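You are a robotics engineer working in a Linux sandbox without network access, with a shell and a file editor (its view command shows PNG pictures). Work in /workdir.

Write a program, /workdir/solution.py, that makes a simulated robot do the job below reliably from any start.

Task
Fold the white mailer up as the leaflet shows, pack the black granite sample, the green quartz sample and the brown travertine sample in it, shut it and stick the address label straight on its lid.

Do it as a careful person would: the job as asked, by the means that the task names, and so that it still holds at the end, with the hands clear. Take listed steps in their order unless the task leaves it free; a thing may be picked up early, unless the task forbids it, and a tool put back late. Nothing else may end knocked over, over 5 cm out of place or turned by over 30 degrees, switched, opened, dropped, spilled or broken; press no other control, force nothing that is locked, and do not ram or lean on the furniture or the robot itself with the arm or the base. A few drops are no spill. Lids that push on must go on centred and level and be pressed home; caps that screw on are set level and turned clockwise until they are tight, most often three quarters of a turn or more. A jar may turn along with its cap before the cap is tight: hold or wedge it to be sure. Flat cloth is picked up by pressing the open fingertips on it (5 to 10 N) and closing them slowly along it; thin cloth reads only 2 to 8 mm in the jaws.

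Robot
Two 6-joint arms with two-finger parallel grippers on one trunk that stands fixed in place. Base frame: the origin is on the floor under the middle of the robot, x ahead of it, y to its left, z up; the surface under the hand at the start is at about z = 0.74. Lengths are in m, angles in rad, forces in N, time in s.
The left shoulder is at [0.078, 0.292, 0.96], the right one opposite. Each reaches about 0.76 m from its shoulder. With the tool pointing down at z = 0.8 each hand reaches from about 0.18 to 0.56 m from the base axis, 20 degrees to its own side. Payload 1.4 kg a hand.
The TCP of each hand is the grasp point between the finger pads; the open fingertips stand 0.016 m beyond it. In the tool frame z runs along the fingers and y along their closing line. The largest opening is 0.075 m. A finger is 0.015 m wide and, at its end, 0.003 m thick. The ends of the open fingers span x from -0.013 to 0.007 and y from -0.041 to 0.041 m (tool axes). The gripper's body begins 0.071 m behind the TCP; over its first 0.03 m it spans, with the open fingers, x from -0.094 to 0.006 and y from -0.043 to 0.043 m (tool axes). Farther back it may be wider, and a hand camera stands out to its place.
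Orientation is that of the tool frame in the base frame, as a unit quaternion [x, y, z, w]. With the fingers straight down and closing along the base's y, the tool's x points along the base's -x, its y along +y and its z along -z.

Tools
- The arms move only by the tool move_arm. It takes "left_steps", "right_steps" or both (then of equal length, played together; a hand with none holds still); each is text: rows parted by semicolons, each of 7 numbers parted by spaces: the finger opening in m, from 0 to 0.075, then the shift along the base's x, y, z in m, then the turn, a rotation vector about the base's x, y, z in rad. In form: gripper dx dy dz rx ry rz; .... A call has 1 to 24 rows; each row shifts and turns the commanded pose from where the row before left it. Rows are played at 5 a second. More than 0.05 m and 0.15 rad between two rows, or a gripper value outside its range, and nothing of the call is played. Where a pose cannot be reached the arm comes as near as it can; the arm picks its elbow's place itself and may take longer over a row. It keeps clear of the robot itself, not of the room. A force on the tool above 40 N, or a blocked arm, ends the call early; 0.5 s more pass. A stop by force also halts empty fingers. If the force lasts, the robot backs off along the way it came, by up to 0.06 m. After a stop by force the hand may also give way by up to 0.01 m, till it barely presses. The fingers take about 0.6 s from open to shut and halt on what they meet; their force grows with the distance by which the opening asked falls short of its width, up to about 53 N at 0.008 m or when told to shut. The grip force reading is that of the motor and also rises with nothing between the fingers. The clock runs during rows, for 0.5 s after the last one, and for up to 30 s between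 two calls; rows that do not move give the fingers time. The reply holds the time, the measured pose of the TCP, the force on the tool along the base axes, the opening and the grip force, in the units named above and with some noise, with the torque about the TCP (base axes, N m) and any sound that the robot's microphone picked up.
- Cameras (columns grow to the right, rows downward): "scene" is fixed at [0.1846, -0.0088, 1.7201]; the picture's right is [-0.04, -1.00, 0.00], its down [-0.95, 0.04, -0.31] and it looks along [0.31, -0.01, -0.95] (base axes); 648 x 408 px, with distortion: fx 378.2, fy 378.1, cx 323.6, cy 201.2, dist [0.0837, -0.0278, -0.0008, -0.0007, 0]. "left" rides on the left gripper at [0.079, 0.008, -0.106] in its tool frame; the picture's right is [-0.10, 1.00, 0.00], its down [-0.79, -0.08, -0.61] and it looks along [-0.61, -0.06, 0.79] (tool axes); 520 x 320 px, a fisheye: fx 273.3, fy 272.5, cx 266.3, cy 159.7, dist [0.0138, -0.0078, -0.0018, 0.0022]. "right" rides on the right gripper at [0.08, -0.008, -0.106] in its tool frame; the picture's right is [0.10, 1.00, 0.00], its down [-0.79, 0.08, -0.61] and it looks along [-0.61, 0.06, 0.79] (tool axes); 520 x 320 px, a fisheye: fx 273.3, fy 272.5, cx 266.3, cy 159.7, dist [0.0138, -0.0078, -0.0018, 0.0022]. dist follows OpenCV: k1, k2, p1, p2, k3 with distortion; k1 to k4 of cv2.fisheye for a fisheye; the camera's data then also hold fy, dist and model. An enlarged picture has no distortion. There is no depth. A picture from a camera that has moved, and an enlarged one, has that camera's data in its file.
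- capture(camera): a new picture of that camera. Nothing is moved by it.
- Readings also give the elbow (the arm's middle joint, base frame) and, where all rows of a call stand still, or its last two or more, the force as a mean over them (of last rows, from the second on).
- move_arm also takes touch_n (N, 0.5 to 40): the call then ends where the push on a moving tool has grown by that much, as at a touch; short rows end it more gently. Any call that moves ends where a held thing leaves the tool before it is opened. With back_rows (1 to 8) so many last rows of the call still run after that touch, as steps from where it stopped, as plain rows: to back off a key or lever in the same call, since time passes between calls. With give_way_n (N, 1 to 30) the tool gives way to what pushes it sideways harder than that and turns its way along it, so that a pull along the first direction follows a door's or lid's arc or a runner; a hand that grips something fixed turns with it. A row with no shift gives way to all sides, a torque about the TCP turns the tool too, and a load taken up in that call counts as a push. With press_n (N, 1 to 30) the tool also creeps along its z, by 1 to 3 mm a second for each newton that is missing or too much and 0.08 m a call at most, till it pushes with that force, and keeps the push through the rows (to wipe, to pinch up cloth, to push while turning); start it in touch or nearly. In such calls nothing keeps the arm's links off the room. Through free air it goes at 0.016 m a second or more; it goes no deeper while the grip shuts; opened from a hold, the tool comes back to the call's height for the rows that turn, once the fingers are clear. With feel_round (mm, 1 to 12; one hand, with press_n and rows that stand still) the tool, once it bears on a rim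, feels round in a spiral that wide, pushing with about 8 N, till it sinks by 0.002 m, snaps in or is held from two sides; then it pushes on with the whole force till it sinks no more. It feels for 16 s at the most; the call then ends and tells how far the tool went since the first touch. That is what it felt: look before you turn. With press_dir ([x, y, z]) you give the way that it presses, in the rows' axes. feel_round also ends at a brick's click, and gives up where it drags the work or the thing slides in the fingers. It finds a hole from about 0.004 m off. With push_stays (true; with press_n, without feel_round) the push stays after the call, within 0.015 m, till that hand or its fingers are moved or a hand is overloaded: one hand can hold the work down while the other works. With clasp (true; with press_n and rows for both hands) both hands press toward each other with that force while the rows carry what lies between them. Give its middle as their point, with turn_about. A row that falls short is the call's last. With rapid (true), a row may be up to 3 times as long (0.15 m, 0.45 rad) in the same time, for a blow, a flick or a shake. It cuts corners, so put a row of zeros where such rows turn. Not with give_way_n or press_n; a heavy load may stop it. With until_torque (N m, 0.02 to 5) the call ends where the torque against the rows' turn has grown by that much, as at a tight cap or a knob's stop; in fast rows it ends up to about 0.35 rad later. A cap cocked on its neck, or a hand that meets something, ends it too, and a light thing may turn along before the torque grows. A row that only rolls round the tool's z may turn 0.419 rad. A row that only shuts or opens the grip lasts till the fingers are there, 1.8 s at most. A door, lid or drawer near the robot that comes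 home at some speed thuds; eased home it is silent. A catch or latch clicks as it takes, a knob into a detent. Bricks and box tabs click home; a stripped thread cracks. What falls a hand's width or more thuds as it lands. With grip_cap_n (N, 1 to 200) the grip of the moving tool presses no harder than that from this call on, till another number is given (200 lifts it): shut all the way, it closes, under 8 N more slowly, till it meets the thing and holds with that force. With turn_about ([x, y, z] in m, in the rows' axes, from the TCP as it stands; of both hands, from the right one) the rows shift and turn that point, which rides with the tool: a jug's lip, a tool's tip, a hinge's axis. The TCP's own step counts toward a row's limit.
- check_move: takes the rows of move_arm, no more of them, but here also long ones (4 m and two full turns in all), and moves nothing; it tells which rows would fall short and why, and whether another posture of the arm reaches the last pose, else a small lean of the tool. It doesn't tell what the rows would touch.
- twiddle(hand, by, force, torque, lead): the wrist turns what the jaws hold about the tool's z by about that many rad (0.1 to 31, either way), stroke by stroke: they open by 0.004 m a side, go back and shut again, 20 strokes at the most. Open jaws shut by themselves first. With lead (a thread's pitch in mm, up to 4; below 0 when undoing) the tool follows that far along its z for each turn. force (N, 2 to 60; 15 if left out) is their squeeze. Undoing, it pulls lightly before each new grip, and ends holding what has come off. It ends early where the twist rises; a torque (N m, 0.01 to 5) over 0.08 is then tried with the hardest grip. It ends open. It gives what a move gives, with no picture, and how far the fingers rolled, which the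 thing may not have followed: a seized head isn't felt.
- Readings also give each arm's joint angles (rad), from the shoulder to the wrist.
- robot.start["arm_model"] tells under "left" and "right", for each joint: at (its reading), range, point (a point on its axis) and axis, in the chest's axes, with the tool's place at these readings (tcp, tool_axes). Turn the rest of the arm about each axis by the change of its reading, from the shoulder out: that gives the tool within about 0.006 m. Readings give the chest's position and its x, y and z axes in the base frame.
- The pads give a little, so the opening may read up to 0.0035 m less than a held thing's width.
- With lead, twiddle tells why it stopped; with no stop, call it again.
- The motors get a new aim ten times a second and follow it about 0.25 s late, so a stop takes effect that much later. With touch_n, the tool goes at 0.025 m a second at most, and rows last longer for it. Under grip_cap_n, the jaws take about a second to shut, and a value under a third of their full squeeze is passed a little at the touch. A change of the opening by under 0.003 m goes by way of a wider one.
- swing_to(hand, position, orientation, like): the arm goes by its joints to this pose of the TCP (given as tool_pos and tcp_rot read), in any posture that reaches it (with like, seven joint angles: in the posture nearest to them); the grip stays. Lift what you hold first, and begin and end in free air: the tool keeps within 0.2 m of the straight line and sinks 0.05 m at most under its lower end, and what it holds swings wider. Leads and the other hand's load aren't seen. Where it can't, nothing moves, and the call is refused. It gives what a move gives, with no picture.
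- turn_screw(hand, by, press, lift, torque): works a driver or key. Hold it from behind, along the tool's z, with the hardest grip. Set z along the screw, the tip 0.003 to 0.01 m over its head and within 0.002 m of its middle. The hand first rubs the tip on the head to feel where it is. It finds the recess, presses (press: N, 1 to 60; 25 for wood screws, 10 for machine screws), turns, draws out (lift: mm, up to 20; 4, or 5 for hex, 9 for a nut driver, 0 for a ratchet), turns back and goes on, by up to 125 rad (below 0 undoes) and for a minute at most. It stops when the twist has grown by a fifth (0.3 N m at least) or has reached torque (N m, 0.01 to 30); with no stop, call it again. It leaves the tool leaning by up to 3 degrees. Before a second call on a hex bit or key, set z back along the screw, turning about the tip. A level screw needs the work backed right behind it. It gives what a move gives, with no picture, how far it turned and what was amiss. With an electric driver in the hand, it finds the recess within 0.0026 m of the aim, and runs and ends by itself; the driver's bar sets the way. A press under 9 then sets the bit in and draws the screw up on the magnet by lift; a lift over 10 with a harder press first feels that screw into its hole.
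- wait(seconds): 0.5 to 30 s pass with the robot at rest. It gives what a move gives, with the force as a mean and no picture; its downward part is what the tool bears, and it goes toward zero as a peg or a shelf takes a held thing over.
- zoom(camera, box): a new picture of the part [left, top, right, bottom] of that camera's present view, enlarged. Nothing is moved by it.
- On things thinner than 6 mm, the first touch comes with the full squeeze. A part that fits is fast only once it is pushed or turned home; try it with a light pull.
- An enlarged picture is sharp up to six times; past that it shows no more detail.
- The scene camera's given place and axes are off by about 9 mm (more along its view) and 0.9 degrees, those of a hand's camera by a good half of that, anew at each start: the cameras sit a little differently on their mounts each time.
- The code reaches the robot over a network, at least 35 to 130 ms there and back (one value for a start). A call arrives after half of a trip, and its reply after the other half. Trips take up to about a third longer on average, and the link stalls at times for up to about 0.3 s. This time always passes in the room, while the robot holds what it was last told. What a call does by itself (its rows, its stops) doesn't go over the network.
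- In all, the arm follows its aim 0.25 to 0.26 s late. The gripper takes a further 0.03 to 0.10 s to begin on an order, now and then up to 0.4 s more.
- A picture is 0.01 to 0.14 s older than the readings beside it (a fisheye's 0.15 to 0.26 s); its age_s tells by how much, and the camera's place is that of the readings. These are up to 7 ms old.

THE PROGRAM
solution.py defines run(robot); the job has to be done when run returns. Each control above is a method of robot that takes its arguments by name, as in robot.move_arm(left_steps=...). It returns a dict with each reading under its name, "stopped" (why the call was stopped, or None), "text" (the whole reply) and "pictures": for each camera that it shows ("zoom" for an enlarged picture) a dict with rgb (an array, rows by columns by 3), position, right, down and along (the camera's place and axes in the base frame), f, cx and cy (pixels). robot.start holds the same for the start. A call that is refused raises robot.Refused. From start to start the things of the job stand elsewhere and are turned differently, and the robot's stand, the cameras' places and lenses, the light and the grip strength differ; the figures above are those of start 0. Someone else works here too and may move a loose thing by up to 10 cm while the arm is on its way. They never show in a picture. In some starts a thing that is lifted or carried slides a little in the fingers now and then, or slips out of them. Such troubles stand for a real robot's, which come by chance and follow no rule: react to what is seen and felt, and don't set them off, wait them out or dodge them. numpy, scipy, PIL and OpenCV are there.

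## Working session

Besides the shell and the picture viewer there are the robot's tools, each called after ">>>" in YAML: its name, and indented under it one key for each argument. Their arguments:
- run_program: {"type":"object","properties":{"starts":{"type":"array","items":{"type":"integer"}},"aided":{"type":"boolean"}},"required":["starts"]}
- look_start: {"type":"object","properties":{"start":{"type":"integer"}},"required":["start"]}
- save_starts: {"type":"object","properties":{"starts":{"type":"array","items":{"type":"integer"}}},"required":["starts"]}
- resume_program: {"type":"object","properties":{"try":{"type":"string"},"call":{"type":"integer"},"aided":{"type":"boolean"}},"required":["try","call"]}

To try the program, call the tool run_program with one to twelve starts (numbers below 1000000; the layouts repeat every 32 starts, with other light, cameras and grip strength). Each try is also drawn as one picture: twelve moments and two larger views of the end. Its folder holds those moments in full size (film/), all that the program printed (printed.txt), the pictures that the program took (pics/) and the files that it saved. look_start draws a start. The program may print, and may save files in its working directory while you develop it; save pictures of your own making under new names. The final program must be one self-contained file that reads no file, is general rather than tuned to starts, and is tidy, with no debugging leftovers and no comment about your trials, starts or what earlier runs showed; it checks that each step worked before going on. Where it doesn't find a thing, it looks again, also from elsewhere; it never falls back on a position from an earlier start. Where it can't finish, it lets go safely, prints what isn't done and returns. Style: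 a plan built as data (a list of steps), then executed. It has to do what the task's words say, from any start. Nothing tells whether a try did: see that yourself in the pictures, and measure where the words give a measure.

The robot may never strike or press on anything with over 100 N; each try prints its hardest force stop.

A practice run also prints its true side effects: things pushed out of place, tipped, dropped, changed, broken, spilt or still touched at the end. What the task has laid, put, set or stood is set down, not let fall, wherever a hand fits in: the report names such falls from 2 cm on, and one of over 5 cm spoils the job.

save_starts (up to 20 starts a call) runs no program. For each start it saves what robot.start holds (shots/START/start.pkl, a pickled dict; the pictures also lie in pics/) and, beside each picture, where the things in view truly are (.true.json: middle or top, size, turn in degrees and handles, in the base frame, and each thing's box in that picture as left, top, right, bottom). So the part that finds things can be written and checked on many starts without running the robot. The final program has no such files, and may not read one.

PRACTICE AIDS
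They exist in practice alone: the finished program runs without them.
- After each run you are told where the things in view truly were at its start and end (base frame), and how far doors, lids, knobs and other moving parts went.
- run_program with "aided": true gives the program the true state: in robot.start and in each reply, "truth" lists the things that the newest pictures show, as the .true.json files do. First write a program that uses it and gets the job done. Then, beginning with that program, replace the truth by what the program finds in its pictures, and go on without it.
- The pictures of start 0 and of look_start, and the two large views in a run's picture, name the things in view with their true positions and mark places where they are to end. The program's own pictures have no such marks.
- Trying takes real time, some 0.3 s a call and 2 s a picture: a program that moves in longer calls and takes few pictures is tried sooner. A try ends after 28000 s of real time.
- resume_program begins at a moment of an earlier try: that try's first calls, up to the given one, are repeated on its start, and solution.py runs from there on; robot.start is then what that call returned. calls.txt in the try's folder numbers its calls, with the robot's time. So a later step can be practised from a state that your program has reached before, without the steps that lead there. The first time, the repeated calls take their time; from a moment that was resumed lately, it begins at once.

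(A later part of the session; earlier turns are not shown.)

```bash
cd /workdir; cat src/i_fold.py
```

```text
# ---------------------------------------------------------------- folding the walls

DRAG, UPRIGHT = 11, {"front": 85, "back": 86.5}
PUSHED = np.array([(u, 0, 0) for u in np.arange(-220, 221, 40)] + [(0, v, 0) for v in np.arange(-100, 281, 38)]
                  + [(u, v, 0) for u in (-100, -50, 50, 100) for v in (-90, 90, 180)]) + UP * CARD / 2


def bear_down(job, hand, T, force):
    """Sets a fingertip down at a pose from above, and presses."""
    job.arms.go(hand, up(12, T))
    job.arms.settle({hand: up(12, T)})
    require(job.arms.touch(hand, 30), "the %s hand does not find the mailer" % hand)
    job.arms.press(hand, force)


def slide_once(job, goal):
    """Draws the flat blank toward a pose under a fingertip of each hand."""
    arms, room = job.arms, Room(raised(job.things()), floor=0)
    tips = moved(np.array([blend(job.box.pose, goal, share) for share in np.linspace(0, 1, 5)]), PUSHED)
    poses, ease = {}, {}
    for hand in SIDE:
        poses[hand] = np.tile(lying(0, 0, -90) @ sided(hand, tool((0, 0, 0), 20, -18, 20)), tips.shape[:2] + (1, 1))
        poses[hand][..., :3, 3] = tips
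        free = room.clearance(balls_at(hand, joints_for(hand, poses[hand])[0], 0)).min(-1)
        ease[hand] = np.min([arms.spare(hand, poses[hand]), free, job.table.room(tips) - 10], (0, 1))
    between_hands = (tips[:, :, None, 1] - tips[:, None, :, 1]).min(0)
    score = np.minimum(np.minimum(ease[L][:, None], ease[R]), np.minimum(12, (between_hands - 90) / 6)) + np.minimum(between_hands, 260) / 100
    if score.max() < 4:
        return False
    paths = {hand: poses[hand][:, i] for hand, i in zip(SIDE, np.unravel_index(score.argmax(), score.shape))}
    before = job.box.pose
    for hand in SIDE:
        job.travel(hand, up(50, paths[hand][0]), 0)
    job.look(L, R, creep=0)
    if apart(before, job.box.pose) < 12:
        for hand in SIDE:
            bear_down(job, hand, paths[hand][0], DRAG - 5)
        for _ in range(4):
            steps = [blend(job.box.pose, goal, share) @ inverse(job.box.pose) for share in (0.25, 0.5, 0.75, 1)]
            tips = {hand: arms.pose(hand)[:3, 3] for hand in SIDE}
            outward = max(unit(apply(steps[-1], tip) - tip)[:2] @ unit((tip - SHOULDER[hand])[:2]) for hand, tip in tips.items()) > 0.3
            paths = {hand: [shift(apply(step, tip) - tip) @ arms.aim[hand] for step in steps] for hand, tip in tips.items()}
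            if min(room.clearance(balls_at(hand, joints_for(hand, paths[hand][-1])[0], 0)).min() for hand in SIDE) < -3:
                break
            try:
                arms.move(paths, step=5 if outward else 10, press_n=DRAG - 5 * outward, press_dir=[0, 0, -1], push_stays=True)
            except Trouble:
                break
            finally:
                job.eyes.expect_pose(blend(job.box.pose, goal, 0.7), 8 + apart(job.box.pose, goal) / 4, 5)
            job.look(creep=0)
            if apart(job.box.pose, goal) < 10:
                break
        eased = {hand: shift((arms.pose(hand) - arms.aim[hand])[:3, 3] * (1, 1, 0)) @ arms.aim[hand] for hand in SIDE}
        arms.move({hand: [up(20, eased[hand]), up(80, eased[hand])] for hand in SIDE})
        job.look(L, R, creep=0)
    return True


def slide_blank(job):
    """Brings the flat blank to where a hand can get under its side."""
    for goal in job.slide:
        for _ in range(3):
            if apart(job.box.pose, goal) > (18 if goal is job.slide[-1] else 30):
                most = min(1, 50 / (1e-6 + abs(between(job.box.pose, goal)[5])))
                require(any(slide_once(job, blend(job.box.pose, goal, most * share)) for share in (1, 0.6, 0.3)), "the blank cannot be slid")


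def hold_base(job, hand, others):
    """Bears down on the base with a fingertip, clear of the given poses of the other hand."""
    if job.holder == (hand, "base"):
        return
    job.release()
    holds = job.on(hand, BASE_HOLDS)
    balls = balls_at(hand, joints_for(hand, holds)[0], 0)
    taken = balls_at(OTHER[hand], joints_for(OTHER[hand], job.on(OTHER[hand], others))[0], SCOOP_GAP)
    free = np.min([Room(raised(job.things()), other, floor=0).clearance(balls).min(1) for other in taken], 0)
    spare = np.minimum(job.arms.spare(hand, holds), job.arms.spare(hand, up(100, holds)))
    best = BASE_HOLDS[np.argmax(np.minimum(spare, free) + (spare + free) / 20)]
    if Room(NOTHING, job.arms.balls(OTHER[hand]), floor=0).clearance(balls_at(hand, joints_for(hand, job.on(hand, up(70, best)))[0], 0)).min() < 40:
        job.travel(OTHER[hand], job.on(OTHER[hand], scoop(-14, 110)))
    job.approach(hand, up(70, best), 0)
    bear_down(job, hand, job.on(hand, best), 18)
    job.holder = (hand, "base")


def get_under(job, hand, then):
    """Works a finger under the end of a flat side chain, and goes on through some more poses."""
    arms = job.arms
    for lower in (0, 2, -2, 4):
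        job.approach(hand, scoop(-14, 60), SCOOP_GAP)
        beside = job.on(hand, scoop(-14, 0))
        arms.go(hand, up(12, beside))
        arms.settle({hand: up(12, beside)})
        level = (arms.pose(hand) - beside)[2, 3] if arms.touch(hand, 18, 6) else lower
        arms.go(hand, *up(level, job.on(hand, SCOOP_UP)), step=6)
        arms.go(hand, *up(level, job.on(hand, SCOOP_UNDER[:2])), step=14)
        if SIDE[hand] * job.box.pose[:3, 0] @ (arms.pose(hand) - arms.aim[hand])[:3, 3] > 4:
            return arms.go(hand, *up(level, job.on(hand, SCOOP_UNDER[2:] + then)), step=14)
    raise Trouble("the %s hand does not get under the card" % hand)


def lift_blank(job):
    """Grips the side chain that lies between the fingers, and lifts the blank by it."""
    arms, hand = job.arms, job.carrier
    arms.go(hand, job.on(hand, chain_grip()), gap=25, step=10)
    arms.grip(hand, 1, 5, "the side of the blank")
    job.rest(OTHER[hand])
    arms.carrying, job.put_down = hand, lambda: (job.rest(OTHER[hand]), lower_blank(job), leave_blank(job))
    arms.go(hand, *[within_reach(hand, T) for T in job.on(hand, chain_arc()[1:])], step=20)


def take_up(job):
    hold_base(job, OTHER[job.carrier], SCOOP_UP + SCOOP_UNDER)
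    get_under(job, job.carrier, SCOOP_GRIP)
    lift_blank(job)


def carry(job, T):
    """Takes the hanging blank through the air by the arm's joints, high enough for its far end."""
    hand = job.carrier
    way = arm_at(hand, np.linspace(*joints_for(hand, np.array([job.arms.aim[hand], T]))[0], 7)[1:])[0]
    lowest = [hanging(job.box, hand, pose).points()[:, 2].min() for pose in way]
    job.arms.go(hand, *[within_reach(hand, up(max(0, TABLE + 40 - low), pose)) for pose, low in zip(way, lowest)], step=16)


def fold_front(job):
    """Folds the front wall in the air: one hand turns the wall and the other the blank."""
    arms, hand, other = job.arms, job.carrier, OTHER[job.carrier]

    def stage(share):
        grip = job.places["twist"] @ carried(hand, twist(share))
        box = hanging(job.box.bent({"front": max(135 * share, job.box.angles["front"])}), hand, grip)
        return box, {hand: grip, other: placed(box, other, front_grip(facing(box, other)))}

    def through(shares):
        arms.move({one: [stage(share)[1][one] for share in shares] for one in SIDE}, step=20)

    box, poses = stage(job.box.angles["front"] / 135)
    carry(job, poses[hand])
    arms.settle({hand: poses[hand]})
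    arms.travel(other, behind(70, poses[other]), np.vstack([box.points(), job.table.points()]), WIDE)
    box = job.eyes.look_aloft([hanging(job.box, hand, arms.pose(hand), give) for give in (1, 1.3, 1.6, 2)], other)
    T = placed(box, other, front_grip(facing(box, other)))
    arms.settle({other: behind(70, T)})
    arms.go(other, T)
    arms.grip(other, 1, 5, "the front wall")
    arms.go(other, poses[other], step=15)
    through(np.linspace(max(0, job.box.angles["front"] / 135), 1, 11)[1:])
    arms.wait(10)
    through((0.9, 0.8, 0.7, 0.63))
    arms.carrying = None
    arms.jaws(other, 40)
    arms.back_off(other, 70)
    arms.carrying = hand
    job.eyes.expect({"front": STANDING["front"]}, or_as_before=True)
    arms.travel(other, REST[other], np.vstack([hanging(job.box, hand, arms.pose(hand)).points(), job.table.points()]))


def fold_back(job):
    """Folds the back wall against the table by tipping the base over it."""
    arms, hand = job.arms, job.carrier
    there, back = (job.places["topple"] @ carried(hand, poses) for poses in (TOPPLE, RIGHTING))
    carry(job, there[0])
    arms.settle({hand: there[0]})
    arms.go(hand, *there[1:], step=20)
    arms.wait(15)
    arms.go(hand, *back, step=20)
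    job.eyes.expect({"back": STANDING["back"]}, or_as_before=True)


def lower_blank(job):
    """Lays the blank where its sides are to be folded, or back where it lay if it is still flat."""
    arms, hand = job.arms, job.carrier
    place = job.places["sides" if job.box.angles["back"] > 45 else "start"]
    way = [within_reach(hand, pose) for pose in placed(Mailer(place), hand, chain_arc()[::-1])]
    carry(job, way[0])
    arms.go(hand, *way, step=18)
    arms.settle({hand: placed(Mailer(place), hand, chain_grip())})
    arms.carrying = None
    job.eyes.expect({hand + " " + name: 9 for name in CHAIN}, 4)
    job.eyes.expect_pose(place, 12, 5)


def leave_blank(job):
    arms, hand = job.arms, job.carrier
    arms.go(hand, *[shift(job.box.pose[:3, 0] * SIDE[hand] * out) @ arms.aim[hand] for out in (4, 8, 55)], gap=44, step=8)
    arms.go(hand, within_reach(hand, up(90, arms.aim[hand])))
    job.eyes.expect({hand + " " + name: 0 for name in CHAIN}, 3)
    job.look(hand)


def fold_ends(job):
    """Folds the front and the back wall up; the latter once more if the lid's weight would tip the blank over."""
    take_up(job)
    if job.box.angles["front"] < 60:
        fold_front(job)
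    if job.box.angles["back"] < 45:
        fold_back(job)
    lower_blank(job)
    if job.eyes.glance(tilt=3, least=0.5).angles["back"] < 56.5:
        job.look(tilt=3)
        hold_base(job, OTHER[job.carrier], [chain_grip()])
        job.look(tilt=1)
        lift_blank(job)
        fold_back(job)
        lower_blank(job)
    leave_blank(job)
    require(job.box.angles["front"] > 60 and job.box.angles["back"] > 45, "a wall has not stayed up")


def fold_ear(job, hand, end):
    """Pushes an ear in, well past square, so that it stays there."""
    arms, ear = job.arms, "%s %s ear" % (hand, end)
    if job.box.angles[ear] > 62:
        return
    hold_base(job, OTHER[hand], [ear_push(job.seen_by(hand), wall, angle) for wall in EAR_LEANS for angle in (75, 145)] + [chain_push(100)])
    now = max(job.box.angles[ear], 0)
    job.approach(hand, up(30, behind(70, ear_push(job.seen_by(hand), end, now, 28))), 0)
    box = job.seen_by(hand)
    start = job.on(hand, ear_push(box, end, now, 28))
    arms.go(hand, up(8, start))
    arms.settle({hand: start})
    job.bending = {ear: 80}
    arms.go(hand, *job.on(hand, [ear_push(box, end, angle) for angle in np.linspace(now, 145, 8)]), step=12)
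    arms.wait(7)
    arms.go(hand, *job.on(hand, [ear_push(box, end, angle) for angle in (115, 90, 65, 50)]), step=15)
    arms.go(hand, job.on(hand, up(30, behind(70, ear_push(box, end, 45, 12)))))
    job.eyes.expect({end: job.box.angles[end]}, 5)
    job.check_bend(hand)
    require(job.box.angles[ear] > 62, "the %s has not stayed in" % ear)


def hold_side(job, hand):
    """Grips a finished side and bears down on it."""
    if job.holder == (hand, "side"):
        return
    job.release()
    job.approach(hand, behind(75, SIDE_SEAT), 26)
    job.arms.go(hand, job.on(hand, SIDE_SEAT), step=15)
    job.arms.jaws(hand, 11)
    job.arms.touch(hand, 30)
    job.arms.press(hand, 16)
    job.arms.grip(hand, 5, 12, "the side")
    job.holder = (hand, "side")


def spread_ears(job, hand):
    """Pushes both ears of the second side in again, once the first side keeps their walls upright."""
    arms, ears = job.arms, ["%s %s ear" % (hand, end) for end in EAR_LEANS]
    if job.box.angles[hand + " outer"] > 25:
        return
    hold_side(job, OTHER[hand])
    job.approach(hand, up(60, ears_spread(50)[0]), 28)
    for angles, pause in (((50, 70, 90, 105, 120, 135, 150, 160), 6), ((150, 135, 120, 105, 90, 70), 0.5)):
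        poses, gaps = zip(*map(ears_spread, angles))
        arms.go(hand, *job.on(hand, poses), gap=gaps, step=8)
        arms.wait(pause)
    arms.lift(hand, 70)
    job.eyes.expect(dict.fromkeys(ears, 90), 6)


def raise_side(job, hand):
    """Lifts a side chain and creases it at the base."""
    arms, outer = job.arms, hand + " outer"
    if job.box.angles[outer] > 25:
        return
    if OTHER[hand] in job.locked:
        hold_side(job, OTHER[hand])
    else:
        hold_base(job, OTHER[hand], SCOOP_UNDER + [chain_push(100)])
    get_under(job, hand, [scoop(35, 35, 50, 0, 0, 6)])
    job.bending = {outer: 46}
    arms.go(hand, *job.on(hand, [chain_push(angle) for angle in (30, 45, 60, 75, 90 if job.locked else 100)]), step=15)
    arms.wait(4)
    arms.go(hand, *job.on(hand, [chain_push(angle) for angle in (80, 60, 40)]), step=15)
    arms.back_off(hand, 60)
    job.check_bend(hand)
    require(job.box.angles[outer] > 25, "the %s side has not stayed up" % hand)


def lean_on_ear(job, hand):
    """Straddles both ears of a side and bears on the front one with the palm, so that the front wall goes with the hand."""
    arms = job.arms
    job.release()
    job.approach(hand, brace(job.box.angles["front"], 86, 75), 36)
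    front = job.box.angles["front"]
    arms.go(hand, job.on(hand, brace(front, 86, 15)), step=15)
    arms.settle({hand: job.on(hand, brace(front, 86, 13))})
    job.holder = (hand, "loose")
    require(arms.touch(hand, 35), "the %s hand does not find the front ear" % hand)
    arms.press(hand, 10, job.box.pose[:3, :3] @ (-3 * SIDE[hand], max(0, 74 - front), 0))
    job.eyes.expect({"front": 84, hand + " front ear": 88}, 5)


def brace_walls(job, hand):
    """Sets the front and the back wall nearly upright and holds them so by this hand's two ears."""
    arms, other = job.arms, OTHER[hand]

    def off(end):
        return UPRIGHT[end] - job.box.angles[end]

    for _ in range(3):
        lean_on_ear(job, hand)
        job.approach(other, up(60, ear_grip(job.box.angles["back"], 84)), 32)
        told, lag = job.box.angles["back"], 2.5
        arms.go(other, job.on(other, ear_grip(told, (job.box.angles[other + " back ear"] + 90) / 2)), step=12)
        arms.go(other, *[job.on(other, ear_grip(told))] * 4, gap=0, grip_cap_n=200)
        require(1 < arms.opening(other) < 5, "the %s hand has missed the back ear" % other)
        for _ in range(5):
            if abs(off("front")) > 1.3:
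                arms.press(hand, 10, job.box.pose[:3, 1] * off("front") * 1.1)
            if abs(off("back")) > 1.3:
                angles = np.linspace(told, min(told + off("back") + lag, 100), 4)[1:]
                arms.go(other, *job.on(other, [ear_grip(angle) for angle in angles]), step=6)
                told, lag = angles[-1], 0
            job.eyes.expect({**UPRIGHT, other + " back ear": 90, other + " front ear": 87}, 3)
            job.look(slide=3)
            if max(abs(off(end)) for end in ENDS) < 1.8:
                break
        arms.jaws(hand, 0)
        arms.jaws(other, 22)
        arms.go(other, behind(30, arms.aim[other]), up(60, behind(50, arms.aim[other])))
        job.eyes.expect({hand + " back ear": 90, other + " back ear": 86}, 3)
        job.look(other, slide=3)
        if all(82.5 < job.box.angles[end] < 91.5 for end in ENDS):
            return
        job.release()
        job.eyes.expect({"front": 72, "back": 66}, 6, or_as_before=True)
    raise Trouble("the walls do not stay upright")


def rolled(job, hand):
    return min(job.box.angles[hand + " outer"], job.box.angles[hand + " inner"]) > 80


def roll_side(job, hand):
    """Rolls a side chain over the ears and curls it down inside them."""
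    arms = job.arms
    if job.locked:
        hold_side(job, OTHER[hand])
    else:
        brace_walls(job, OTHER[hand])
    arms.heard = ""
    curled = sum(job.box.angles[hand + " " + name] for name in CHAIN) > 112
    outside, *way = ROLL_AGAIN if curled else [ROLL_OUTSIDE] + ROLL_OVER
    job.approach(hand, behind(70, outside), WIDE)
    arms.go(hand, job.on(hand, outside))
    arms.settle({hand: job.on(hand, outside)})
    job.bending = {hand + " outer": 65, hand + " top": 55, hand + " inner": 60}
    arms.go(hand, *job.on(hand, way), step=12)
    for T, gap in zip(job.on(hand, ROLL_DOWN), CURL_GAPS):
        arms.go(hand, T, gap=gap, step=8, grip_cap_n=25)


def lock_side(job, hand):
    """Squeezes a rolled side flat, so that its tabs are over their slots, then eases the grip and bears down till they click."""
    arms = job.arms
    if rolled(job, hand):
        job.approach(hand, behind(75, SIDE_SEAT), 30)
    else:
        roll_side(job, hand)
    arms.go(hand, job.on(hand, shift(-5, 0, 0) @ SIDE_SEAT), step=10)
    arms.go(hand, *[job.on(hand, SIDE_SEAT)] * 2, gap=14, grip_cap_n=200)
    job.bending = {hand + " outer": 90, hand + " top": 75, hand + " inner": 102}
    for out in (4, 8):
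        arms.jaws(hand, 0, grip_cap_n=200)
        if arms.opening(hand) < 12:
            break
        arms.jaws(hand, 30)
        arms.follow({hand: [job.on(hand, shift(out, 0, 0) @ SIDE_SEAT)]}, slack=12)
    for first, ease in ((True, 7), (False, 4), (False, 12), (False, 7)):
        arms.grip(hand, 5, 12, "the side")
        job.bending = {}
        job.eyes.expect({hand + " outer": 90, hand + " top": 70, hand + " inner": 109, **{hand + " %s ear" % end: 90 for end in ENDS}}, 2)
        arms.jaws(hand, 0, grip_cap_n=ease)
        if first:
            arms.touch(hand, 30, 10)
        arms.press(hand, 18)
        if "click" in arms.heard:
            break
        if job.locked:
            job.release()
        arms.jaws(hand, 16)
    else:
        raise Trouble("the %s side has not clicked home" % hand)
    job.eyes.fix({hand + " outer": 90, hand + " top": 88, hand + " inner": 92, **{hand + " %s ear" % end: 90 for end in ENDS}})
    job.eyes.loose.update(dict.fromkeys(ENDS, 0.4))
    job.locked.append(hand)
    arms.grip(hand, 5, 12, "the side")
    job.release()
    job.holder = (hand, "side")
```

```bash
cd /workdir; cat src/g_places.py src/y_plan.py src/f_job.py
```

```text
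# ---------------------------------------------------------------- where to work

STANDING = {"front": 77, "back": 60}
BOXED = FLAT.bent({**{name: 90 for name in CREASES if "wing" not in name}, "lid": 0, "flap": 0})
WING_SLANTS = (56, 42)


def grid(xs, ys, yaws, z=TABLE + CARD / 2):
    return np.array([lying(x, y, yaw, z) for x in xs for y in ys for yaw in yaws])


def moved(places, points):
    return points @ np.swapaxes(places[:, :3, :3], 1, 2) + places[:, None, :3, 3]


def apart(A, B):
    """How far a mailer has to go from one pose to another."""
    return np.linalg.norm((A - B)[..., :2, 3], axis=-1) + 170 * np.linalg.norm((A - B)[..., :2, 0], axis=-1)


def over_stones(balls, radii, middles):
    """The free space between balls and samples that lie at these spots."""
    low = (balls[..., 2] - radii < TABLE + STONE[2] + 25).reshape(-1, len(radii)).any(0)
    balls, radii = balls[..., None, low, :], radii[low]
    beside = np.linalg.norm(balls[..., :2] - middles[:, None], axis=-1) - np.hypot(*STONE[:2]) / 2
    return (np.hypot(np.maximum(beside, 0), np.maximum(balls[..., 2] - TABLE - STONE[2], 0)) - radii).min(-1, initial=99)


class Work:
    """A piece of work at the origin: points that the card sweeps, points that need the table, and poses of the hands.

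    The side chains that a finger has to get under should not end right at the table's edge.
    """

    def __init__(self, card, feet, ways, scooped=()):
        self.card, self.feet, self.ways = card, np.array(feet, float), [(hand, np.array(poses)) for hand, poses in ways]
        self.ends = np.array([(SIDE[hand] * CHAIN_END, 0, 0) for hand in scooped]).reshape(-1, 3)

    def sweep(self, places):
        """The balls that cover the card and the arms at these places, and their radii."""
        arms = [balls_at(hand, joints_for(hand, places[:, None] @ poses)[0], SCOOP_GAP).reshape(len(places), -1, 3) for hand, poses in self.ways]
        return (np.concatenate([moved(places, self.card)] + arms, 1),
                np.r_[np.zeros(len(self.card)), np.tile(RADII, sum(len(poses) for _, poses in self.ways))])

    def ease(self, job, places, care=1):
        """How well the work fits at these places; samples that are in its way count against it."""
        spare = np.min([job.arms.spare(hand, places[:, None] @ poses).min(1) for hand, poses in self.ways], 0)
        ease = np.minimum(spare, job.table.room(moved(places, self.feet)).min(1) / 2)
        ease = np.minimum(ease, 4 + np.abs(job.table.room(moved(places, self.ends)) - 10).min(1, initial=99) / 6)
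        tree = cKDTree(job.table.points(without=STONES))
        stones = np.array([pose[:2, 3] for pose in job.table.stones.values()]).reshape(-1, 2)
        in_way = np.full(len(places), 99.0)
        for part in np.array_split(np.flatnonzero(ease > min(ease.max(), 8) - 8), 1 + len(places) // 40):
            if len(part):
                balls, radii = self.sweep(places[part])
                free = np.minimum(tree.query(balls, distance_upper_bound=80)[0] - 6, before_chest(balls, radii)) - radii
                ease[part] = np.min([ease[part], 0.8 * free.min(1), 2 * free.min(1) + 6], 0)
                free = over_stones(balls, radii, stones)
                in_way[part] = 1.2 * (free < 10).sum(1) + np.maximum(4 - free, 0) @ [name in job.stuck for name in job.table.stones]
        return np.minimum(ease, 8) + np.minimum(ease, 20) / 5 - care * in_way

    def best(self, job, places, costs=0):
        scores = self.ease(job, places) - costs
        return places[scores.argmax()], scores.max()


def piled(box, heights, step=5):
    return np.vstack([box.points()[::step] + UP * height for height in heights])


def taking_up(hand):
    poses = [scoop(-14, 60), scoop(-14, 0), *SCOOP_UP, *SCOOP_UNDER, *SCOOP_GRIP, chain_grip(), *chain_arc()[2:4]]
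    return Work(piled(FLAT, (0, 60), 3), [(-40 * SIDE[hand], 20, 0), (130 * SIDE[hand], 20, 0)], [(hand, sided(hand, np.array(poses)))], [hand])


def twisting(hand):
    shares, other = np.linspace(0, 1, 5), OTHER[hand]
    grips = carried(hand, [twist(share) for share in shares])
    boxes = [hanging(FLAT.bent({"front": 135 * share}), hand, grip) for share, grip in zip(shares, grips)]
    fronts = [placed(box, other, front_grip(facing(box, other))) for box in boxes]
    return Work(np.vstack([box.points()[::5] for box in boxes]), [(500, 0, 0)], [(hand, grips), (other, [behind(70, fronts[0])] + fronts)])


def toppling(hand):
    def bearing(pose):
        pitch, height = np.degrees(np.arctan2(-pose[2, 1], pose[2, 2])), apply(pose, (0, 54, 0))[2] - TABLE
        return Mailer(pose, {"front": 77, "back": max(0, pitch - np.degrees(np.arcsin(min(height / 247, 1))))}).points()[::4]

    card = [bearing(pose) * (1, SIDE[hand], 1) for pose in TOPPLE[1:] + RIGHTING]
    card += [hanging(FLAT.bent({"front": 77}), hand, grip).points()[::4] for grip in carried(hand, [TOPPLE[0], RIGHTING[-1]])]
    return Work(np.vstack(card), [(x, y, 0) for x in (150, 250) for y in (-60, 60)], [(hand, carried(hand, TOPPLE + RIGHTING))])


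def folding_sides(carrier):
    box = FLAT.bent(STANDING)
    both = [ear_push(box, end, angle) for end in EAR_LEANS for angle in (0, 75, 145)] + [ear_push(box, end, 0, 28) for end in EAR_LEANS]
    both += [scoop(-14, 0), *SCOOP_UNDER, chain_push(30), chain_push(90), behind(70, ROLL_OUTSIDE), ROLL_OUTSIDE, *ROLL_OVER[1::2], SIDE_SEAT]
    own = {R: [ear_grip(60), ear_grip(97)], L: [brace(73), brace(93), ears_spread(50)[0], ears_spread(160)[0]]}
    own[carrier] += [chain_grip(), behind(55, chain_grip())]
    return Work(piled(box, (0, 60), 3), along_outline(rectangle(150, 80), 200), [(hand, sided(hand, np.array(both + own[hand]))) for hand in SIDE], SIDE)


def shutting(tucker):
    own = {tucker: [flap_grip(BOXED, 0), flap_grip(BOXED, 66), flap_push(BOXED, 64, 112)], OTHER[tucker]: [lid_push(BOXED, 38), lid_push(BOXED, 90)]}
    for hand, slant in zip(own, WING_SLANTS):
        own[hand] += [wing_grip(BOXED, wing, lid, slant) for wing, lid in ((0, 0), (94, 0), (94, 40))]
    return Work(BOXED.points()[::3], along_outline(rectangle(150, 80), 200), [(hand, sided(hand, np.array(poses))) for hand, poses in own.items()])


def shutting_place(tucker):
    return lying(425, -72 * SIDE[tucker], -90)


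def slide_way(job, goal):
    """Poses through which the flat blank slides to a goal clear of the feeder and the leaflet, with the points that it sweeps."""
    start, tree, rim = job.box.pose, cKDTree(job.table.points(without=STONES)), FLAT.points()[::3]
    wanted = min(18, tree.query(moved(np.array([start, goal]), rim))[0].min() - 4)
    vias = np.r_[[goal], grid(np.arange(300, 481, 30), np.arange(-90, 151, 30), [yaw_of(blend(start, goal, share)) for share in (0, 0.5, 1)])]
    vias = vias[tree.query(moved(vias, rim), distance_upper_bound=20)[0].min(1) > wanted]
    for via in vias[np.argsort(apart(start, vias) + 1.1 * apart(vias, goal))[:30]]:
        steps = [blend(a, b, share) for a, b in ((start, via), (via, goal)) for share in np.linspace(0, 1, 2 + int(apart(a, b) / 20))]
        swept = moved(np.array(steps), rim).reshape(-1, 3)
        if tree.query(swept, distance_upper_bound=20)[0].min() > wanted:
            return [via, goal], swept
    return None, None


def best_places(job):
    """The least ease of the work, the hand that carries the blank, the way it is slid, the places, and balls that cover all of it."""
    options = []
    for hand in SIDE:
        starts = np.r_[[job.box.pose], grid(np.r_[330:371:10, 390:471:20], np.arange(-90, 151, 30), np.arange(-114, -71, 6))]
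        far = apart(starts, job.box.pose)
        scores = taking_up(hand).ease(job, starts) - np.where(far > 1, 3 + far / 100, 0)
        for i in np.argsort(-scores)[:8]:
            slide, swept = slide_way(job, starts[i]) if i else ([], NOTHING)
            if slide is not None:
                break
        else:
            continue
        sides = grid(np.arange(345, 451, 15), np.arange(-150, 211, 15), (-100, -95, -90, -85, -80))
        drift = np.min([apart(sides, shift(-15, 0, 0) @ shutting_place(tucker)) for tucker in SIDE], 0)
        works = {"start": (taking_up(hand), starts[i], scores[i])}
        for name, work, places, costs in (
                ("twist", twisting(hand), grid((20, 0, -20, -40), (0, -40, 40), [0], 30), 0),
                ("topple", toppling(hand), grid(np.arange(310, 441, 15), SIDE[hand] * np.arange(-60, 91, 15), SIDE[hand] * np.arange(-20, 6, 4), 0), 0),
                ("sides", folding_sides(hand), sides, drift / 60)):
            works[name] = (work, *work.best(job, places, costs))
        scores = [score for _, _, score in works.values()]
        options.append((min(scores) + np.mean(scores), hand, slide, swept, works))
    require(options, "there is no room to work in")
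    _, hand, slide, swept, works = max(options, key=lambda option: option[0])
    sweeps = [work.sweep(place[None]) for work, place, _ in works.values()] + [(swept[None], np.zeros(len(swept)))]
    needed = np.concatenate([balls[0] for balls, _ in sweeps]), np.concatenate([radii for _, radii in sweeps])
    ease = min(work.ease(job, place[None], 0)[0] for work, place, _ in works.values())
    return ease, hand, slide, {name: place for name, (_, place, _) in works.items()}, needed


# ---------------------------------------------------------------- the plan

# Each step: what it does, how often it is tried, and its actions with their arguments.
PLAN = [
    ("find the things on the table", 3, [(survey,)]),
    ("align the left hand", 2, [(align, L)]),
    ("align the right hand", 2, [(align, R)]),
    ("fold the front and the back wall up", 6, [(survey,), (find_stones,), (choose_places,), (clear_stones,), (slide_blank,), (fold_ends,)]),
    ("fold the ears in", 4, [(fold_ear, hand, end) for hand in (L, R) for end in ("front", "back")]),
    ("fold the right side over its ears", 4, [(raise_side, R), (lock_side, R)]),
    ("fold the left side over its ears", 4, [(spread_ears, L), (raise_side, L), (lock_side, L)]),
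    *[("pack the " + name, 4, [(pack_stone, name)]) for name in STONES],
    ("shut the lid", 4, [(place_box,), (crease_flap,), (start_wings,), (steady_lid,), (fold_flap,), (tuck_flap,), (press_lid,)]),
    ("stick the label on", 4, [(take_label,), (lay_label,), (smooth_label,)]),
]


def attempt(job, what, tries, actions):
    """Runs a step, and after any trouble lets go, looks again and starts it over."""
    for _ in range(tries):
        try:
            for action, *arguments in actions:
                action(job, *arguments)
            return True
        except job.troubles as trouble:
            print("Trouble with the step '%s': %s" % (what, trouble))
            recover(job)
    return False


def run(robot):
    job = Job(robot)
    for number, step in enumerate(PLAN):
        if not attempt(job, *step):
            print("Not done: " + "; ".join(what for what, _, _ in PLAN[number:]))
            return
    print("The mailer is folded, packed, shut and labelled.")


# ---------------------------------------------------------------- what all steps use

REST = {hand: frame((280, -440 * side, 920), -UP, EY) for hand, side in SIDE.items()}
LOOKOUTS = [(hand, frame((x, -y * side, z), -UP, EY)) for x, y, z in ((300, 200, 1020), (400, 340, 960)) for hand, side in SIDE.items()]
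NOTHING = np.array([[2000.0, 0, 0]])


def require(condition, what):
    if not condition:
        raise Trouble(what)


class Job:
    """The arms, the eyes, what is known of the table and the places chosen for the work."""

    def __init__(self, robot):
        self.arms = Arms(robot)
        self.eyes = Eyes(robot, self.arms)
        self.troubles = (Trouble, robot.Refused, ValueError, LookupError, cv2.error)
        self.table = None
        self.places = {}
        self.carrier = self.tucker = R
        self.holder = (None, None)
        self.slide, self.stuck, self.moves, self.spoilt = [], [], [], []
        self.locked, self.packed = [], []
        self.put_down, self.bending, self.pinch, self.laid = None, {}, None, False

    @property
    def box(self):
        return self.eyes.box

    def on(self, hand, poses):
        return placed(self.box, hand, poses)

    def seen_by(self, hand):
        return facing(self.box, hand)

    def things(self, without=()):
        return np.vstack([self.box.points(without), self.table.points(without)]) if self.table else NOTHING

    def travel(self, hand, T, gap=None, without=(), bulk=0):
        self.arms.travel(hand, T, self.things(without), gap, bulk)

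    def rest(self, *hands):
        for hand in hands:
            if hand == self.holder[0]:
                self.release()
            if np.abs(between(self.arms.pose(hand), REST[hand])).max() > 25:
                self.travel(hand, REST[hand])

    def look(self, *hands, **doubts):
        """Finds the mailer again; a hand that holds it off its middle tilts it a little."""
        doubts = {"tilt": 2 if self.holder[1] == "side" else 0.3, "least": 0.32 if self.holder[0] else 0.38, **doubts}
        require(self.eyes.look(*hands, **doubts), "the mailer is not in sight")

    def approach(self, hand, T, gap, without=(), bulk=0, **doubts):
        """Takes a hand to a pose that is given for the mailer, and makes sure from there that the mailer has stayed."""
        for _ in range(4):
            goal = self.on(hand, T)
            self.travel(hand, goal, gap, without, bulk)
            self.look(hand, **doubts)
            if np.abs(between(goal, self.on(hand, T))).max() < 15:
                return self.arms.settle({hand: within_reach(hand, self.on(hand, T))})
        raise Trouble("the mailer does not stay in place")

    def check_bend(self, *hands, **doubts):
        """Looks how far the creases that were being bent have stayed bent."""
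        self.eyes.expect(self.bending, or_as_before=True)
        self.bending = {}
        self.look(*hands, **doubts)

    def release(self):
        """Takes off the hand that holds the mailer down."""
        (hand, hold), self.holder = self.holder, (None, None)
        if hold == "base":
            self.arms.lift(hand, 100)
        elif hold:
            self.arms.jaws(hand, 34)
            self.arms.go(hand, behind(30, self.arms.aim[hand]), up(70, behind(45, self.arms.aim[hand])))


def withdraw(job, hand):
    """Lets a hand go of whatever it is on, by the freest way."""
    arms = job.arms
    arms.unload(hand)
    room = Room(job.things(), arms.balls(OTHER[hand]))
    if room.clearance(arms.balls(hand)).min() > 12:
        return
    if arms.gap[hand] < 30 and arms.opening(hand) > 1:
        arms.jaws(hand, np.clip(arms.opening(hand) + 14, 36 * (arms.opening(hand) > 5), WIDE))
    ways = np.array([[up(share * high, behind(share * back, arms.aim[hand])) for share in (0.25, 0.5, 1)]
                     for back, high in ((70, 5), (50, 35), (25, 60), (0, 75))])
    free = np.sort(room.clearance(balls_at(hand, joints_for(hand, ways)[0], arms.gap[hand])), -1)[..., :4].mean((1, 2))
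    arms.go(hand, ways[np.argmax(free + np.minimum(arms.spare(hand, ways).min(1), 0)), -1], step=15)


def recover(job):
    """Sets down what is carried, takes both hands off and looks at the mailer anew."""
    put_down, job.put_down = job.put_down, None
    steps = [put_down] if put_down and job.arms.carrying and job.arms.opening(job.arms.carrying) > 1 else []
    job.arms.carrying = None
    order = [OTHER[job.holder[0]], job.holder[0]] if job.holder[0] else [L, R]
    job.holder = (None, None)
    steps += [lambda hand=hand: withdraw(job, hand) for hand in order] + [lambda hand=hand: job.rest(hand) for hand in order + order]
    job.eyes.expect(job.bending, or_as_before=True)
    job.bending = {}
    for step in steps + [lambda: job.look(slide=15, creep=5)]:
        try:
            step()
        except job.troubles:
            pass


def viewpoints(job, hand):
    """Varied poses of a hand from which its camera sees much of the mailer."""
    rng, points, room = np.random.default_rng(1), job.box.points()[::8], Room(job.things())
    middle = Mailer(lying(*np.clip(points.mean(0)[:2] - (50, 0), (340, -70), (430, 70)), -90))
    poses = placed(middle, hand, [tool(row[:3], *row[3:]) for row in rng.uniform((-60, -100, 90, -10, -65, -80), (160, 120, 190, 65, 15, 110), (600, 6))])
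    q, spare = joints_for(hand, poses)
    sights = np.array([apply(inverse(T @ job.eyes.mount[hand]), points) for T in poses])
    share = np.mean((np.abs(sights[..., 0]) < sights[..., 2]) & (np.abs(sights[..., 1] / sights[..., 2] + 0.15) < 0.45), 1)
    good = np.flatnonzero((spare > 7) & (share > 0.35) & (room.clearance(balls_at(hand, q, WIDE)).min(1) > 35))
    require(len(good) > 7, "the %s camera has no view of the mailer" % hand)
    chosen = [good[np.argmax(share[good])]]
    while len(chosen) < 7:
        chosen.append(good[np.linalg.norm(q[good, None] - q[chosen], axis=2).min(1).argmax()])
    for i in range(1, len(chosen)):
        chosen[i:] = sorted(chosen[i:], key=lambda k: np.linalg.norm(q[k] - q[chosen[i - 1]]))
    return poses[chosen]


def find_stones(job):
    """Makes sure where the samples lie, and looks all over the table for the missing ones, if need be with the hands' cameras."""
    table, found = job.table, []
    missing = [name for name in STONES if name not in job.packed and not (name in table.stones and table.see_stone(name, "scene"))]
    table.stones = {name: pose for name, pose in table.stones.items() if name not in missing}
    if missing:
        table.spot_stones("scene", found)
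    for hand, lookout in LOOKOUTS:
        if len(found) < len(missing):
            job.travel(hand, lookout, WIDE)
            table.spot_stones(hand, found)
            table.spot_stones("scene", found)
            job.rest(hand)
    require(len(found) >= len(missing), "a sample is not in sight")
    table.name_stones(missing, found)


def survey(job):
    """Finds the mailer, the table's edges, the leaflet and the label."""
    job.rest(L, R)
    if job.table is None:
        job.eyes.search()
    job.look(creep=0)
    job.table = Table(job.eyes, job.table.stones if job.table else {})
    require(job.table.label is not None, "the label is not in sight")


def align(job, hand):
    """Learns by its camera where a hand truly is."""
    pictures = []
    for T in viewpoints(job, hand):
        job.travel(hand, T, WIDE)
        if job.eyes.look(hand, slide=4, creep=0):
            pictures += job.eyes.pictures
    job.rest(hand)
    require(len(pictures) > 4, "the %s camera does not show the mailer" % hand)
    job.eyes.learn_fingertips(hand, pictures)
```

```bash
cd /workdir; cat src/e_ways.py
```

```text
# ---------------------------------------------------------------- the hands' ways
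# Each is given for the right hand on a mailer at the origin; `placed` carries it over to either hand.

FLAT = Mailer(np.eye(4))
CHAIN = ("outer", "top", "inner")
CHAIN_END = 237.3
SCOOP_GAP = 60
WEIGHT, CREASE_STIFFNESS = 0.75, 570


def up(height, T):
    return shift(0, 0, height) @ T


def behind(distance, T):
    return T @ shift(0, 0, -distance)


def facing(box, hand):
    """The mailer at the origin, mirrored for the left hand, so that the hand's own side is the right one."""
    def other_side(name):
        first = name.split()[0]
        return name.replace(first, OTHER[first]) if hand == L and first in SIDE else name

    return Mailer(np.eye(4), {other_side(name): angle for name, angle in box.angles.items()})


def placed(box, hand, poses):
    return box.pose @ sided(hand, np.array(poses))


def sliding(x, keys, rows):
    """The row for x, between rows that hold at the keys."""
    return [np.interp(x, keys, column) for column in zip(*rows)]


def scoop(inward, height, lean=6, skew=-11, swing=16, corner=-6):
    """The outer finger at the end of the flat side chain: it drags the edge up, then wriggles under it."""
    return (shift(CHAIN_END - inward, -5, height - CARD / 2) @ turn(EY, lean) @ turn(UP, swing) @ turn(EX, skew)
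            @ frame((0, 0, 0), -UP, -EX) @ shift(-corner, SCOOP_GAP / 2, 0))


SCOOP_UP = [scoop(19, -2), scoop(22, 26)]
SCOOP_UNDER = [scoop(22, 26, 7, 30, 16), scoop(22, 26, 7, 30, -14), scoop(22, 28, 25, 0, -12, 6), scoop(23, 29, 45, 0, 0, 6)]
SCOOP_GRIP = [scoop(25, 26, 64, 0, 0, 6), scoop(45, 18, 64, 0, 0, 6)]


def chain_grip(bend=1.0):
    return FLAT.bent({"right outer": 8 * bend, "right top": 9 * bend, "right inner": 9 * bend}).grip("right inner", 194, 0, 180, 1)


def chain_arc():
    """Grips on a side chain as the blank is raised while its far end stays on the table."""
    return np.array([shift(-inward, 0, height) @ chain_grip() for inward, height in ((0, 10), (17, 90), (50, 170), (100, 250), (135, 300))])


def chain_push(angle):
    """The outer finger behind the side chain as it stands at an angle."""
    lean, = sliding(angle, (30, 60, 102), [(50,), (40,), (10,)])
    at = (86 + 118 * np.cos(np.radians(angle)), -15, 118 * np.sin(np.radians(angle)))
    return tool(at, lean, -min(28, angle / 2), 0) @ shift(0, SCOOP_GAP / 2, 0)


EAR_LEANS = {"front": ((32, -12, -60), (25, 0, -60), (22, 18, -60)), "back": ((45, 0, -20), (38, -12, -40), (30, -25, -60))}


def ear_push(box, end, angle, behind=5):
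    """A fingertip low on the back of an ear, whose wall gives a little while the ear is pushed."""
    ear, wall = "right %s ear" % end, box.angles[end]
    given = min(wall + 12, max(wall, 93))
    bent = box.bent({ear: angle, end: np.interp(angle, (0, 20, 60, 100), (wall, given, given, wall))})
    low, high = (bent.point(ear, 116, v if end == "back" else -v, -behind) for v in (57, 100))
    return tool(low + (high - low) * max((15 - low[2]) / (high[2] - low[2]), 0.26), *sliding(angle, (0, 75, 150), EAR_LEANS[end]))


def brace(wall, u=83, rise=0):
    """The jaws round both ears of a side, with the palm's edge on the front one."""
    at = FLAT.bent({"front": wall, "right front ear": 90}).point("right front ear", 92, -125.5)
    return tool((u, at[1], at[2] + rise), 0, -45, 0) @ shift(-6, 0, 84)


def ear_grip(wall, ear=94):
    at = FLAT.bent({"back": wall, "right back ear": ear}).point("right back ear", 106, 101)
    return tool(at, 0, max(-50, -50 + (92 - wall) * 0.9), 0)


def ears_spread(angle):
    """The fingers pushing both ears in like swinging doors, and their gap."""
    sine, cosine = np.sin(np.radians(angle - 90)), np.cos(np.radians(angle - 90))
    return tool((80 - 40 * sine + 7 * cosine, 0, 42), 42, -10, 90), np.clip(2 * (54 - 40 * cosine - 6 * sine), 28, WIDE)


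def roll(u, height, lean, gap=WIDE):
    """The inner finger on the side chain, which it lays over the ears and curls down inside."""
    return tool((u, -5, height), lean, -25, 0) @ shift(0, -gap / 2, 0)


ROLL_OVER = [roll(200, 85, 30), roll(125, 122, 25), roll(88, 132, 20), roll(55, 125, 20), roll(33, 106, 20), roll(22, 80, 20)]
ROLL_OUTSIDE = ROLL_OVER[0] @ shift(0, -30, 0)
ROLL_AGAIN = [roll(150, 100, 40), roll(110, 100, 40), roll(70, 102, 38), roll(35, 98, 32), ROLL_OVER[-1]]
CURL_GAPS = (75, 58, 44, 32, 24)
ROLL_DOWN = [roll(78 + 57 * np.cos(np.radians(angle)), 79 + 57 * np.sin(np.radians(angle)), lean, gap)
             for angle, lean, gap in zip((200, 220, 235, 248, 254), (12, 5, 0, 0, 0), CURL_GAPS)]
SIDE_SEAT, SIDE_GRIP = tool((80, 6, 25), 0, -32, 0), tool((80, -12, 45), 0, -32, 0)
BASE_HOLDS = [tool((u, v, CARD / 2), out, ahead, spin) for u, v in ((15, 0), (35, 0), (30, -10))
              for out in (15, 25, 35) for ahead in (-25, -12, 0) for spin in (30, 50, 70, 90)]


def stone_grip(lean=30, short=3):
    """The jaws across a sample whose foot is at the origin."""
    return tool((0, -short, 0), 0, -lean, 0)


def flap_grip(box, angle):
    return box.bent({"lid": 0, "flap": angle}).grip("flap", 42, 268, 215, 1)


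def wing_grip(box, wing, lid, slant):
    return box.bent({"right wing": wing, "lid": lid}).grip("right wing", 116.3, 204.5, 180 + slant, 1)


def lid_push(box, lid, behind=6):
    at = box.bent({"lid": lid}).point("lid", 0, np.interp(lid, (40, 62), (214.5, 202.5)), -behind)
    return tool(at, 45, -12, 0)


def flap_fold(box, lid, flap):
    """The fingers' flank on the flap's end; a push there does not close the lid."""
    along, tilt = sliding(flap, (50, 80, 96, 116), ((19, 5), (19, 5), (17, 12), (15, 30)))
    at = box.bent({"lid": lid, "flap": flap}).point("flap", 2, 301, -2)
    return tool(at - along * np.roll(heading(45 + tilt), 1), 10, -tilt, 0) @ shift(6, 0, 0)


def flap_push(box, lid, flap, behind=3):
    """A fingertip on the back of the creased flap."""
    at = box.bent({"lid": lid, "flap": flap}).point("flap", 2, 278, -behind)
    return tool(at, 14, -np.interp(lid + flap, (105, 157, 175), (22, 44, 50)), 0)


def label_pinch(height, pitch, flip, slant=0, along=-27):
    """The jaws above and below the near end of a label whose middle is at the origin."""
    return shift(0, along, height) @ turn(UP, slant) @ frame((0, 0, 0), EY - UP * np.tan(np.radians(pitch)), flip * UP)


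ON_LID = shift(18, 0, 74)


def dab(u, v):
    return tool((u, v, 0), 25, 0, 90)


def carried(hand, poses):
    """The carrying hand's poses for poses of an unbent mailer in the room, given for the right hand."""
    mirror = np.diag([1, SIDE[hand], 1, 1.0]) @ np.array(poses) @ np.diag([SIDE[hand], 1, 1, 1.0])
    return mirror @ sided(hand, chain_grip(0))


def hanging(box, hand, grip, give=1):
    """The mailer as it hangs from a hand on its side chain, whose creases give under its weight."""
    def held(box):
        return box.at(grip @ inverse(sided(hand, facing(box, hand).grip("right inner", 194, 0, 180, 1))))

    weight = WEIGHT / len(box.points())
    for _ in range(4):
        box, angles = held(box), {}
        for crease in (hand + " " + name for name in CHAIN):
            levers = box.points([name for name in PANELS if hangs_on(name, crease)]) - box.point(crease, *PANELS[crease][1])
            moment = weight * np.cross(levers.sum(0), UP) @ box.pose[:3, 1] * -SIDE[hand]
            angles[crease] = give * np.degrees(moment / CREASE_STIFFNESS)
        box = box.bent(angles)
    return held(box)


def twist(share):
    """How the mailer is tipped back in the air while the other hand folds its front wall."""
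    return posed(*sliding(share, (0, 0.25, 0.5, 0.75, 1), ((456, 1, 1020, -140, -18, -6), (441, 25, 1028, -131, 1, -2),
                 (422, 43, 1021, -121, 20, -1), (409, 51, 1001, -112, 40, -4), (411, 50, 977, -103, 59, -10))))


def front_grip(box):
    return box.grip("front", 50, -96, 90, -1)


def toppled(ahead, height, yaw, slope, pitch):
    """The base tipped forward about the back wall's crease, while the lid bears on the table."""
    return lying(ahead, 0, yaw, TABLE + height) @ turn(EY, -slope) @ turn(EX, pitch) @ shift(0, -54, 0)


TOPPLE = [toppled(*row) for row in ((50, 270, -94, 20, -45), (35, 170, -91, 16, -50), (10, 100, -89, 12, -58), (0, 70, -87, 10, -75),
                                    (0, 55, -86, 8, -95), (0, 45, -86, 8, -115), (0, 45, -86, 8, -135), (0, 45, -86, 8, -145))]
RIGHTING = [toppled(*row) for row in ((0, 50, -86, 8, -115), (0, 60, -86, 10, -90), (0, 110, -88, 14, -70), (20, 200, -94, 18, -40))]
```

```bash
cd /workdir; sed -n '1,400p' runs/104_start162/log.txt | cut -c1-230 | awk -F'[][ ]' '{ if ($2+0>=195 && $2+0<=255 || $0 ~ /places|ck /) print }' | head -120; ls runs/104_start162
```

```text
[52 76s] ck 30
[56 76s] == 32 choose_places cpu14 wall162
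[56 76s] table (166 -300) (877 426) leaflet 644 carrier left stuck [] slide 2 start(340 30 -96) twist(-20 -40 0) topple(310 -30 0) sides(375 -150 -95)
[82 121s] ck 35
[145 272s] ck 40
[166 305s] ck 41
[166 305s] == 41 fold_ear left back cpu35 wall597
[179 328s] ck 42
[195 348s]     R (276 -265 756) d (0 1 -0 0 -0 -0) F (-1 -2 2) g0.0
[196 352s]     R (350 -214 761) d (15 -4 -3 -1 -4 -0) F (-0 -4 3) g0.0
[198 362s]     R (332 -262 757) d (-1 1 -2 -0 0 -0) F (1 0 -1) g0.0
[199 363s]     R (314 -300 848) d (-0 1 -2 -0 0 -0) F (2 -1 -0) g0.0
[201 363s] look r 0.91  (379 -162 -94) front=73 back=66 flap=3 LT=2 LBE=80 LFE=79 RFE=79 RW=2
[202 366s] ck 43
[202 366s] == 43 fold_ear right back cpu38 wall716
[203 368s]     R (459 -332 837) d (-0 -0 -0 -0 0 0) F (-4 3 -0) g0.0
[205 368s] look r 0.94  (379 -162 -93) front=73 back=66 flap=2 LT=2 LBE=81 LFE=80 RI=-2 RFE=79 RW=2
[206 369s]     R (460 -332 836) d (-0 0 -1 -0 -0 -0) F (1 -1 0) g0.0
[207 370s]     R (463 -283 766) d (0 -0 1 -0 -0 0) F (0 -0 0) g0.0
[208 371s]     R (462 -284 757) d (-1 -0 -0 0 0 0) F (-3 2 0) g0.0
[209 375s]     R (412 -218 764) d (-1 -1 -1 0 -0 -0) F (1 -1 -1) g0.0
[211 385s]     R (405 -270 761) d (-1 0 0 0 0 -0) F (-3 2 1) g0.0
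[212 386s]     R (403 -322 839) d (-0 1 -3 1 1 -0) F (-1 1 -1) g0.0
[214 386s] look r 0.89  (379 -162 -93) front=73 back=68 flap=3 LT=2 LBE=80 LFE=81 RI=-3 RBE=84 RFE=79 RW=2
[215 389s] ck 50
[215 389s] == 50 raise_side right cpu40 wall759
[216 391s]     R (347 -386 806) d (0 -1 1 0 -0 0) F (2 -1 -0) g59.8
[218 391s] look r 0.84  (378 -163 -93) front=73 back=69 flap=3 LT=2 LBE=81 LFE=82 RI=-3 RBE=83 RFE=79 RW=2
[219 392s]     R (345 -384 804) d (-1 1 -0 -0 -0 0) F (1 -1 -0) g59.8
[220 394s]     R (347 -384 758) d (0 2 1 -0 -0 0) F (-1 1 2) g59.8
[221 394s]     R (346 -385 756) d (0 0 -0 -0 0 -0) F (0 1 0) g59.8
[222 396s]     R (345 -385 739) d (-1 0 0 -0 0 -0) F (-3 0 1) g59.8
[223 398s]     R (346 -364 771) d (-2 -14 0 -4 1 1) F (1 -5 -2) g60.2
[224 403s]     R (364 -348 766) d (-0 -1 -2 0 -0 -0) F (2 -1 -1) g59.8
[225 406s]     R (346 -384 805) d (-0 1 0 -0 -0 -0) F (-2 0 -0) g59.8
[227 406s] look r 0.83  (378 -163 -93) front=73 back=68 flap=3 LBE=81 LFE=83 RI=-4 RBE=83 RFE=79 RW=2
[228 407s]     R (347 -385 805) d (1 0 0 0 0 0) F (-2 0 -0) g59.8
[229 408s]     R (345 -387 758) d (-1 -1 1 0 0 0) F (-0 1 0) g59.8
[230 409s]     R (346 -386 756) d (-0 -0 -1 0 -0 0) F (0 -1 0) g59.8
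[231 410s]     R (346 -386 739) d (0 -0 0 -0 -0 0) F (-2 1 0) g59.8
[232 413s]     R (349 -349 772) d (1 0 -0 -0 -0 0) F (-1 0 -0) g59.8
[233 417s]     R (365 -347 768) d (0 0 -1 0 -0 0) F (-2 0 -1) g59.8
[234 420s]     R (346 -386 806) d (0 0 1 -0 -0 -0) F (-3 1 0) g59.8
[236 420s] look r 0.82  (378 -163 -93) front=73 back=68 flap=3 LBE=82 LFE=84 RI=-5 RBE=83 RFE=79 RW=2
[237 421s]     R (346 -386 806) d (-0 0 1 -0 -0 -0) F (-2 0 1) g59.8
[238 422s]     R (346 -386 757) d (0 1 -0 -0 0 -0) F (-2 1 2) g59.8
[239 423s]     R (346 -386 757) d (0 0 -0 -0 0 -0) F (-1 2 0) g59.8
[240 424s]     R (345 -386 740) d (-1 1 1 -0 0 -0) F (0 -0 1) g59.8
[241 427s]     R (347 -351 768) d (-1 -1 -1 -0 0 0) F (0 1 -1) g59.8
[242 432s]     R (364 -346 766) d (0 1 0 -0 0 1) F (-2 -1 0) g59.8
[243 434s]     R (345 -385 804) d (-1 1 -1 -0 0 -0) F (-3 0 0) g59.8
[245 434s] look r 0.83  (378 -164 -93) front=73 back=68 flap=3 LBE=82 LFE=84 RI=-5 RBE=83 RFE=79 RW=2
[246 435s]     R (346 -387 805) d (0 -1 -0 -0 -0 -0) F (-2 0 -0) g59.8
[247 436s]     R (345 -387 757) d (-0 -0 0 -0 -0 -0) F (0 0 1) g59.8
[248 437s]     R (346 -387 757) d (0 -1 -0 0 -0 0) F (-1 0 0) g59.8
[249 438s]     R (346 -387 740) d (0 -0 1 -0 -0 0) F (-1 0 0) g59.8
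[250 441s]     R (348 -352 774) d (-0 -1 -1 -0 0 0) F (0 -0 -1) g59.8
[251 446s]     R (365 -348 771) d (0 -0 -0 -0 0 0) F (1 -2 -0) g59.8
[251 446s] TROUBLE the right hand does not get under the card raise_side:2146 get_under:1974
[251 446s]     L (367 -133 740) d (-0 -4 -0 -1 0 -0) F (-2 6 18) g0.0
[251 446s]     R (365 -348 771) d (0 -0 -0 -0 0 0) F (1 -2 -0) g59.8
[253 448s]     L (363 -118 795) d (-4 15 -20 4 0 1) F (0 -0 -3) g0.0
[254 450s]     R (281 -439 920) d (1 1 -0 0 0 -0) F (1 -0 -1) g59.8
calls.txt
ck_030.pkl
ck_035.pkl
ck_040.pkl
ck_041.pkl
ck_042.pkl
ck_043.pkl
ck_050.pkl
film
film.png
keys.txt
log.txt
looks.pkl
pics
printed.txt
solution.py
```

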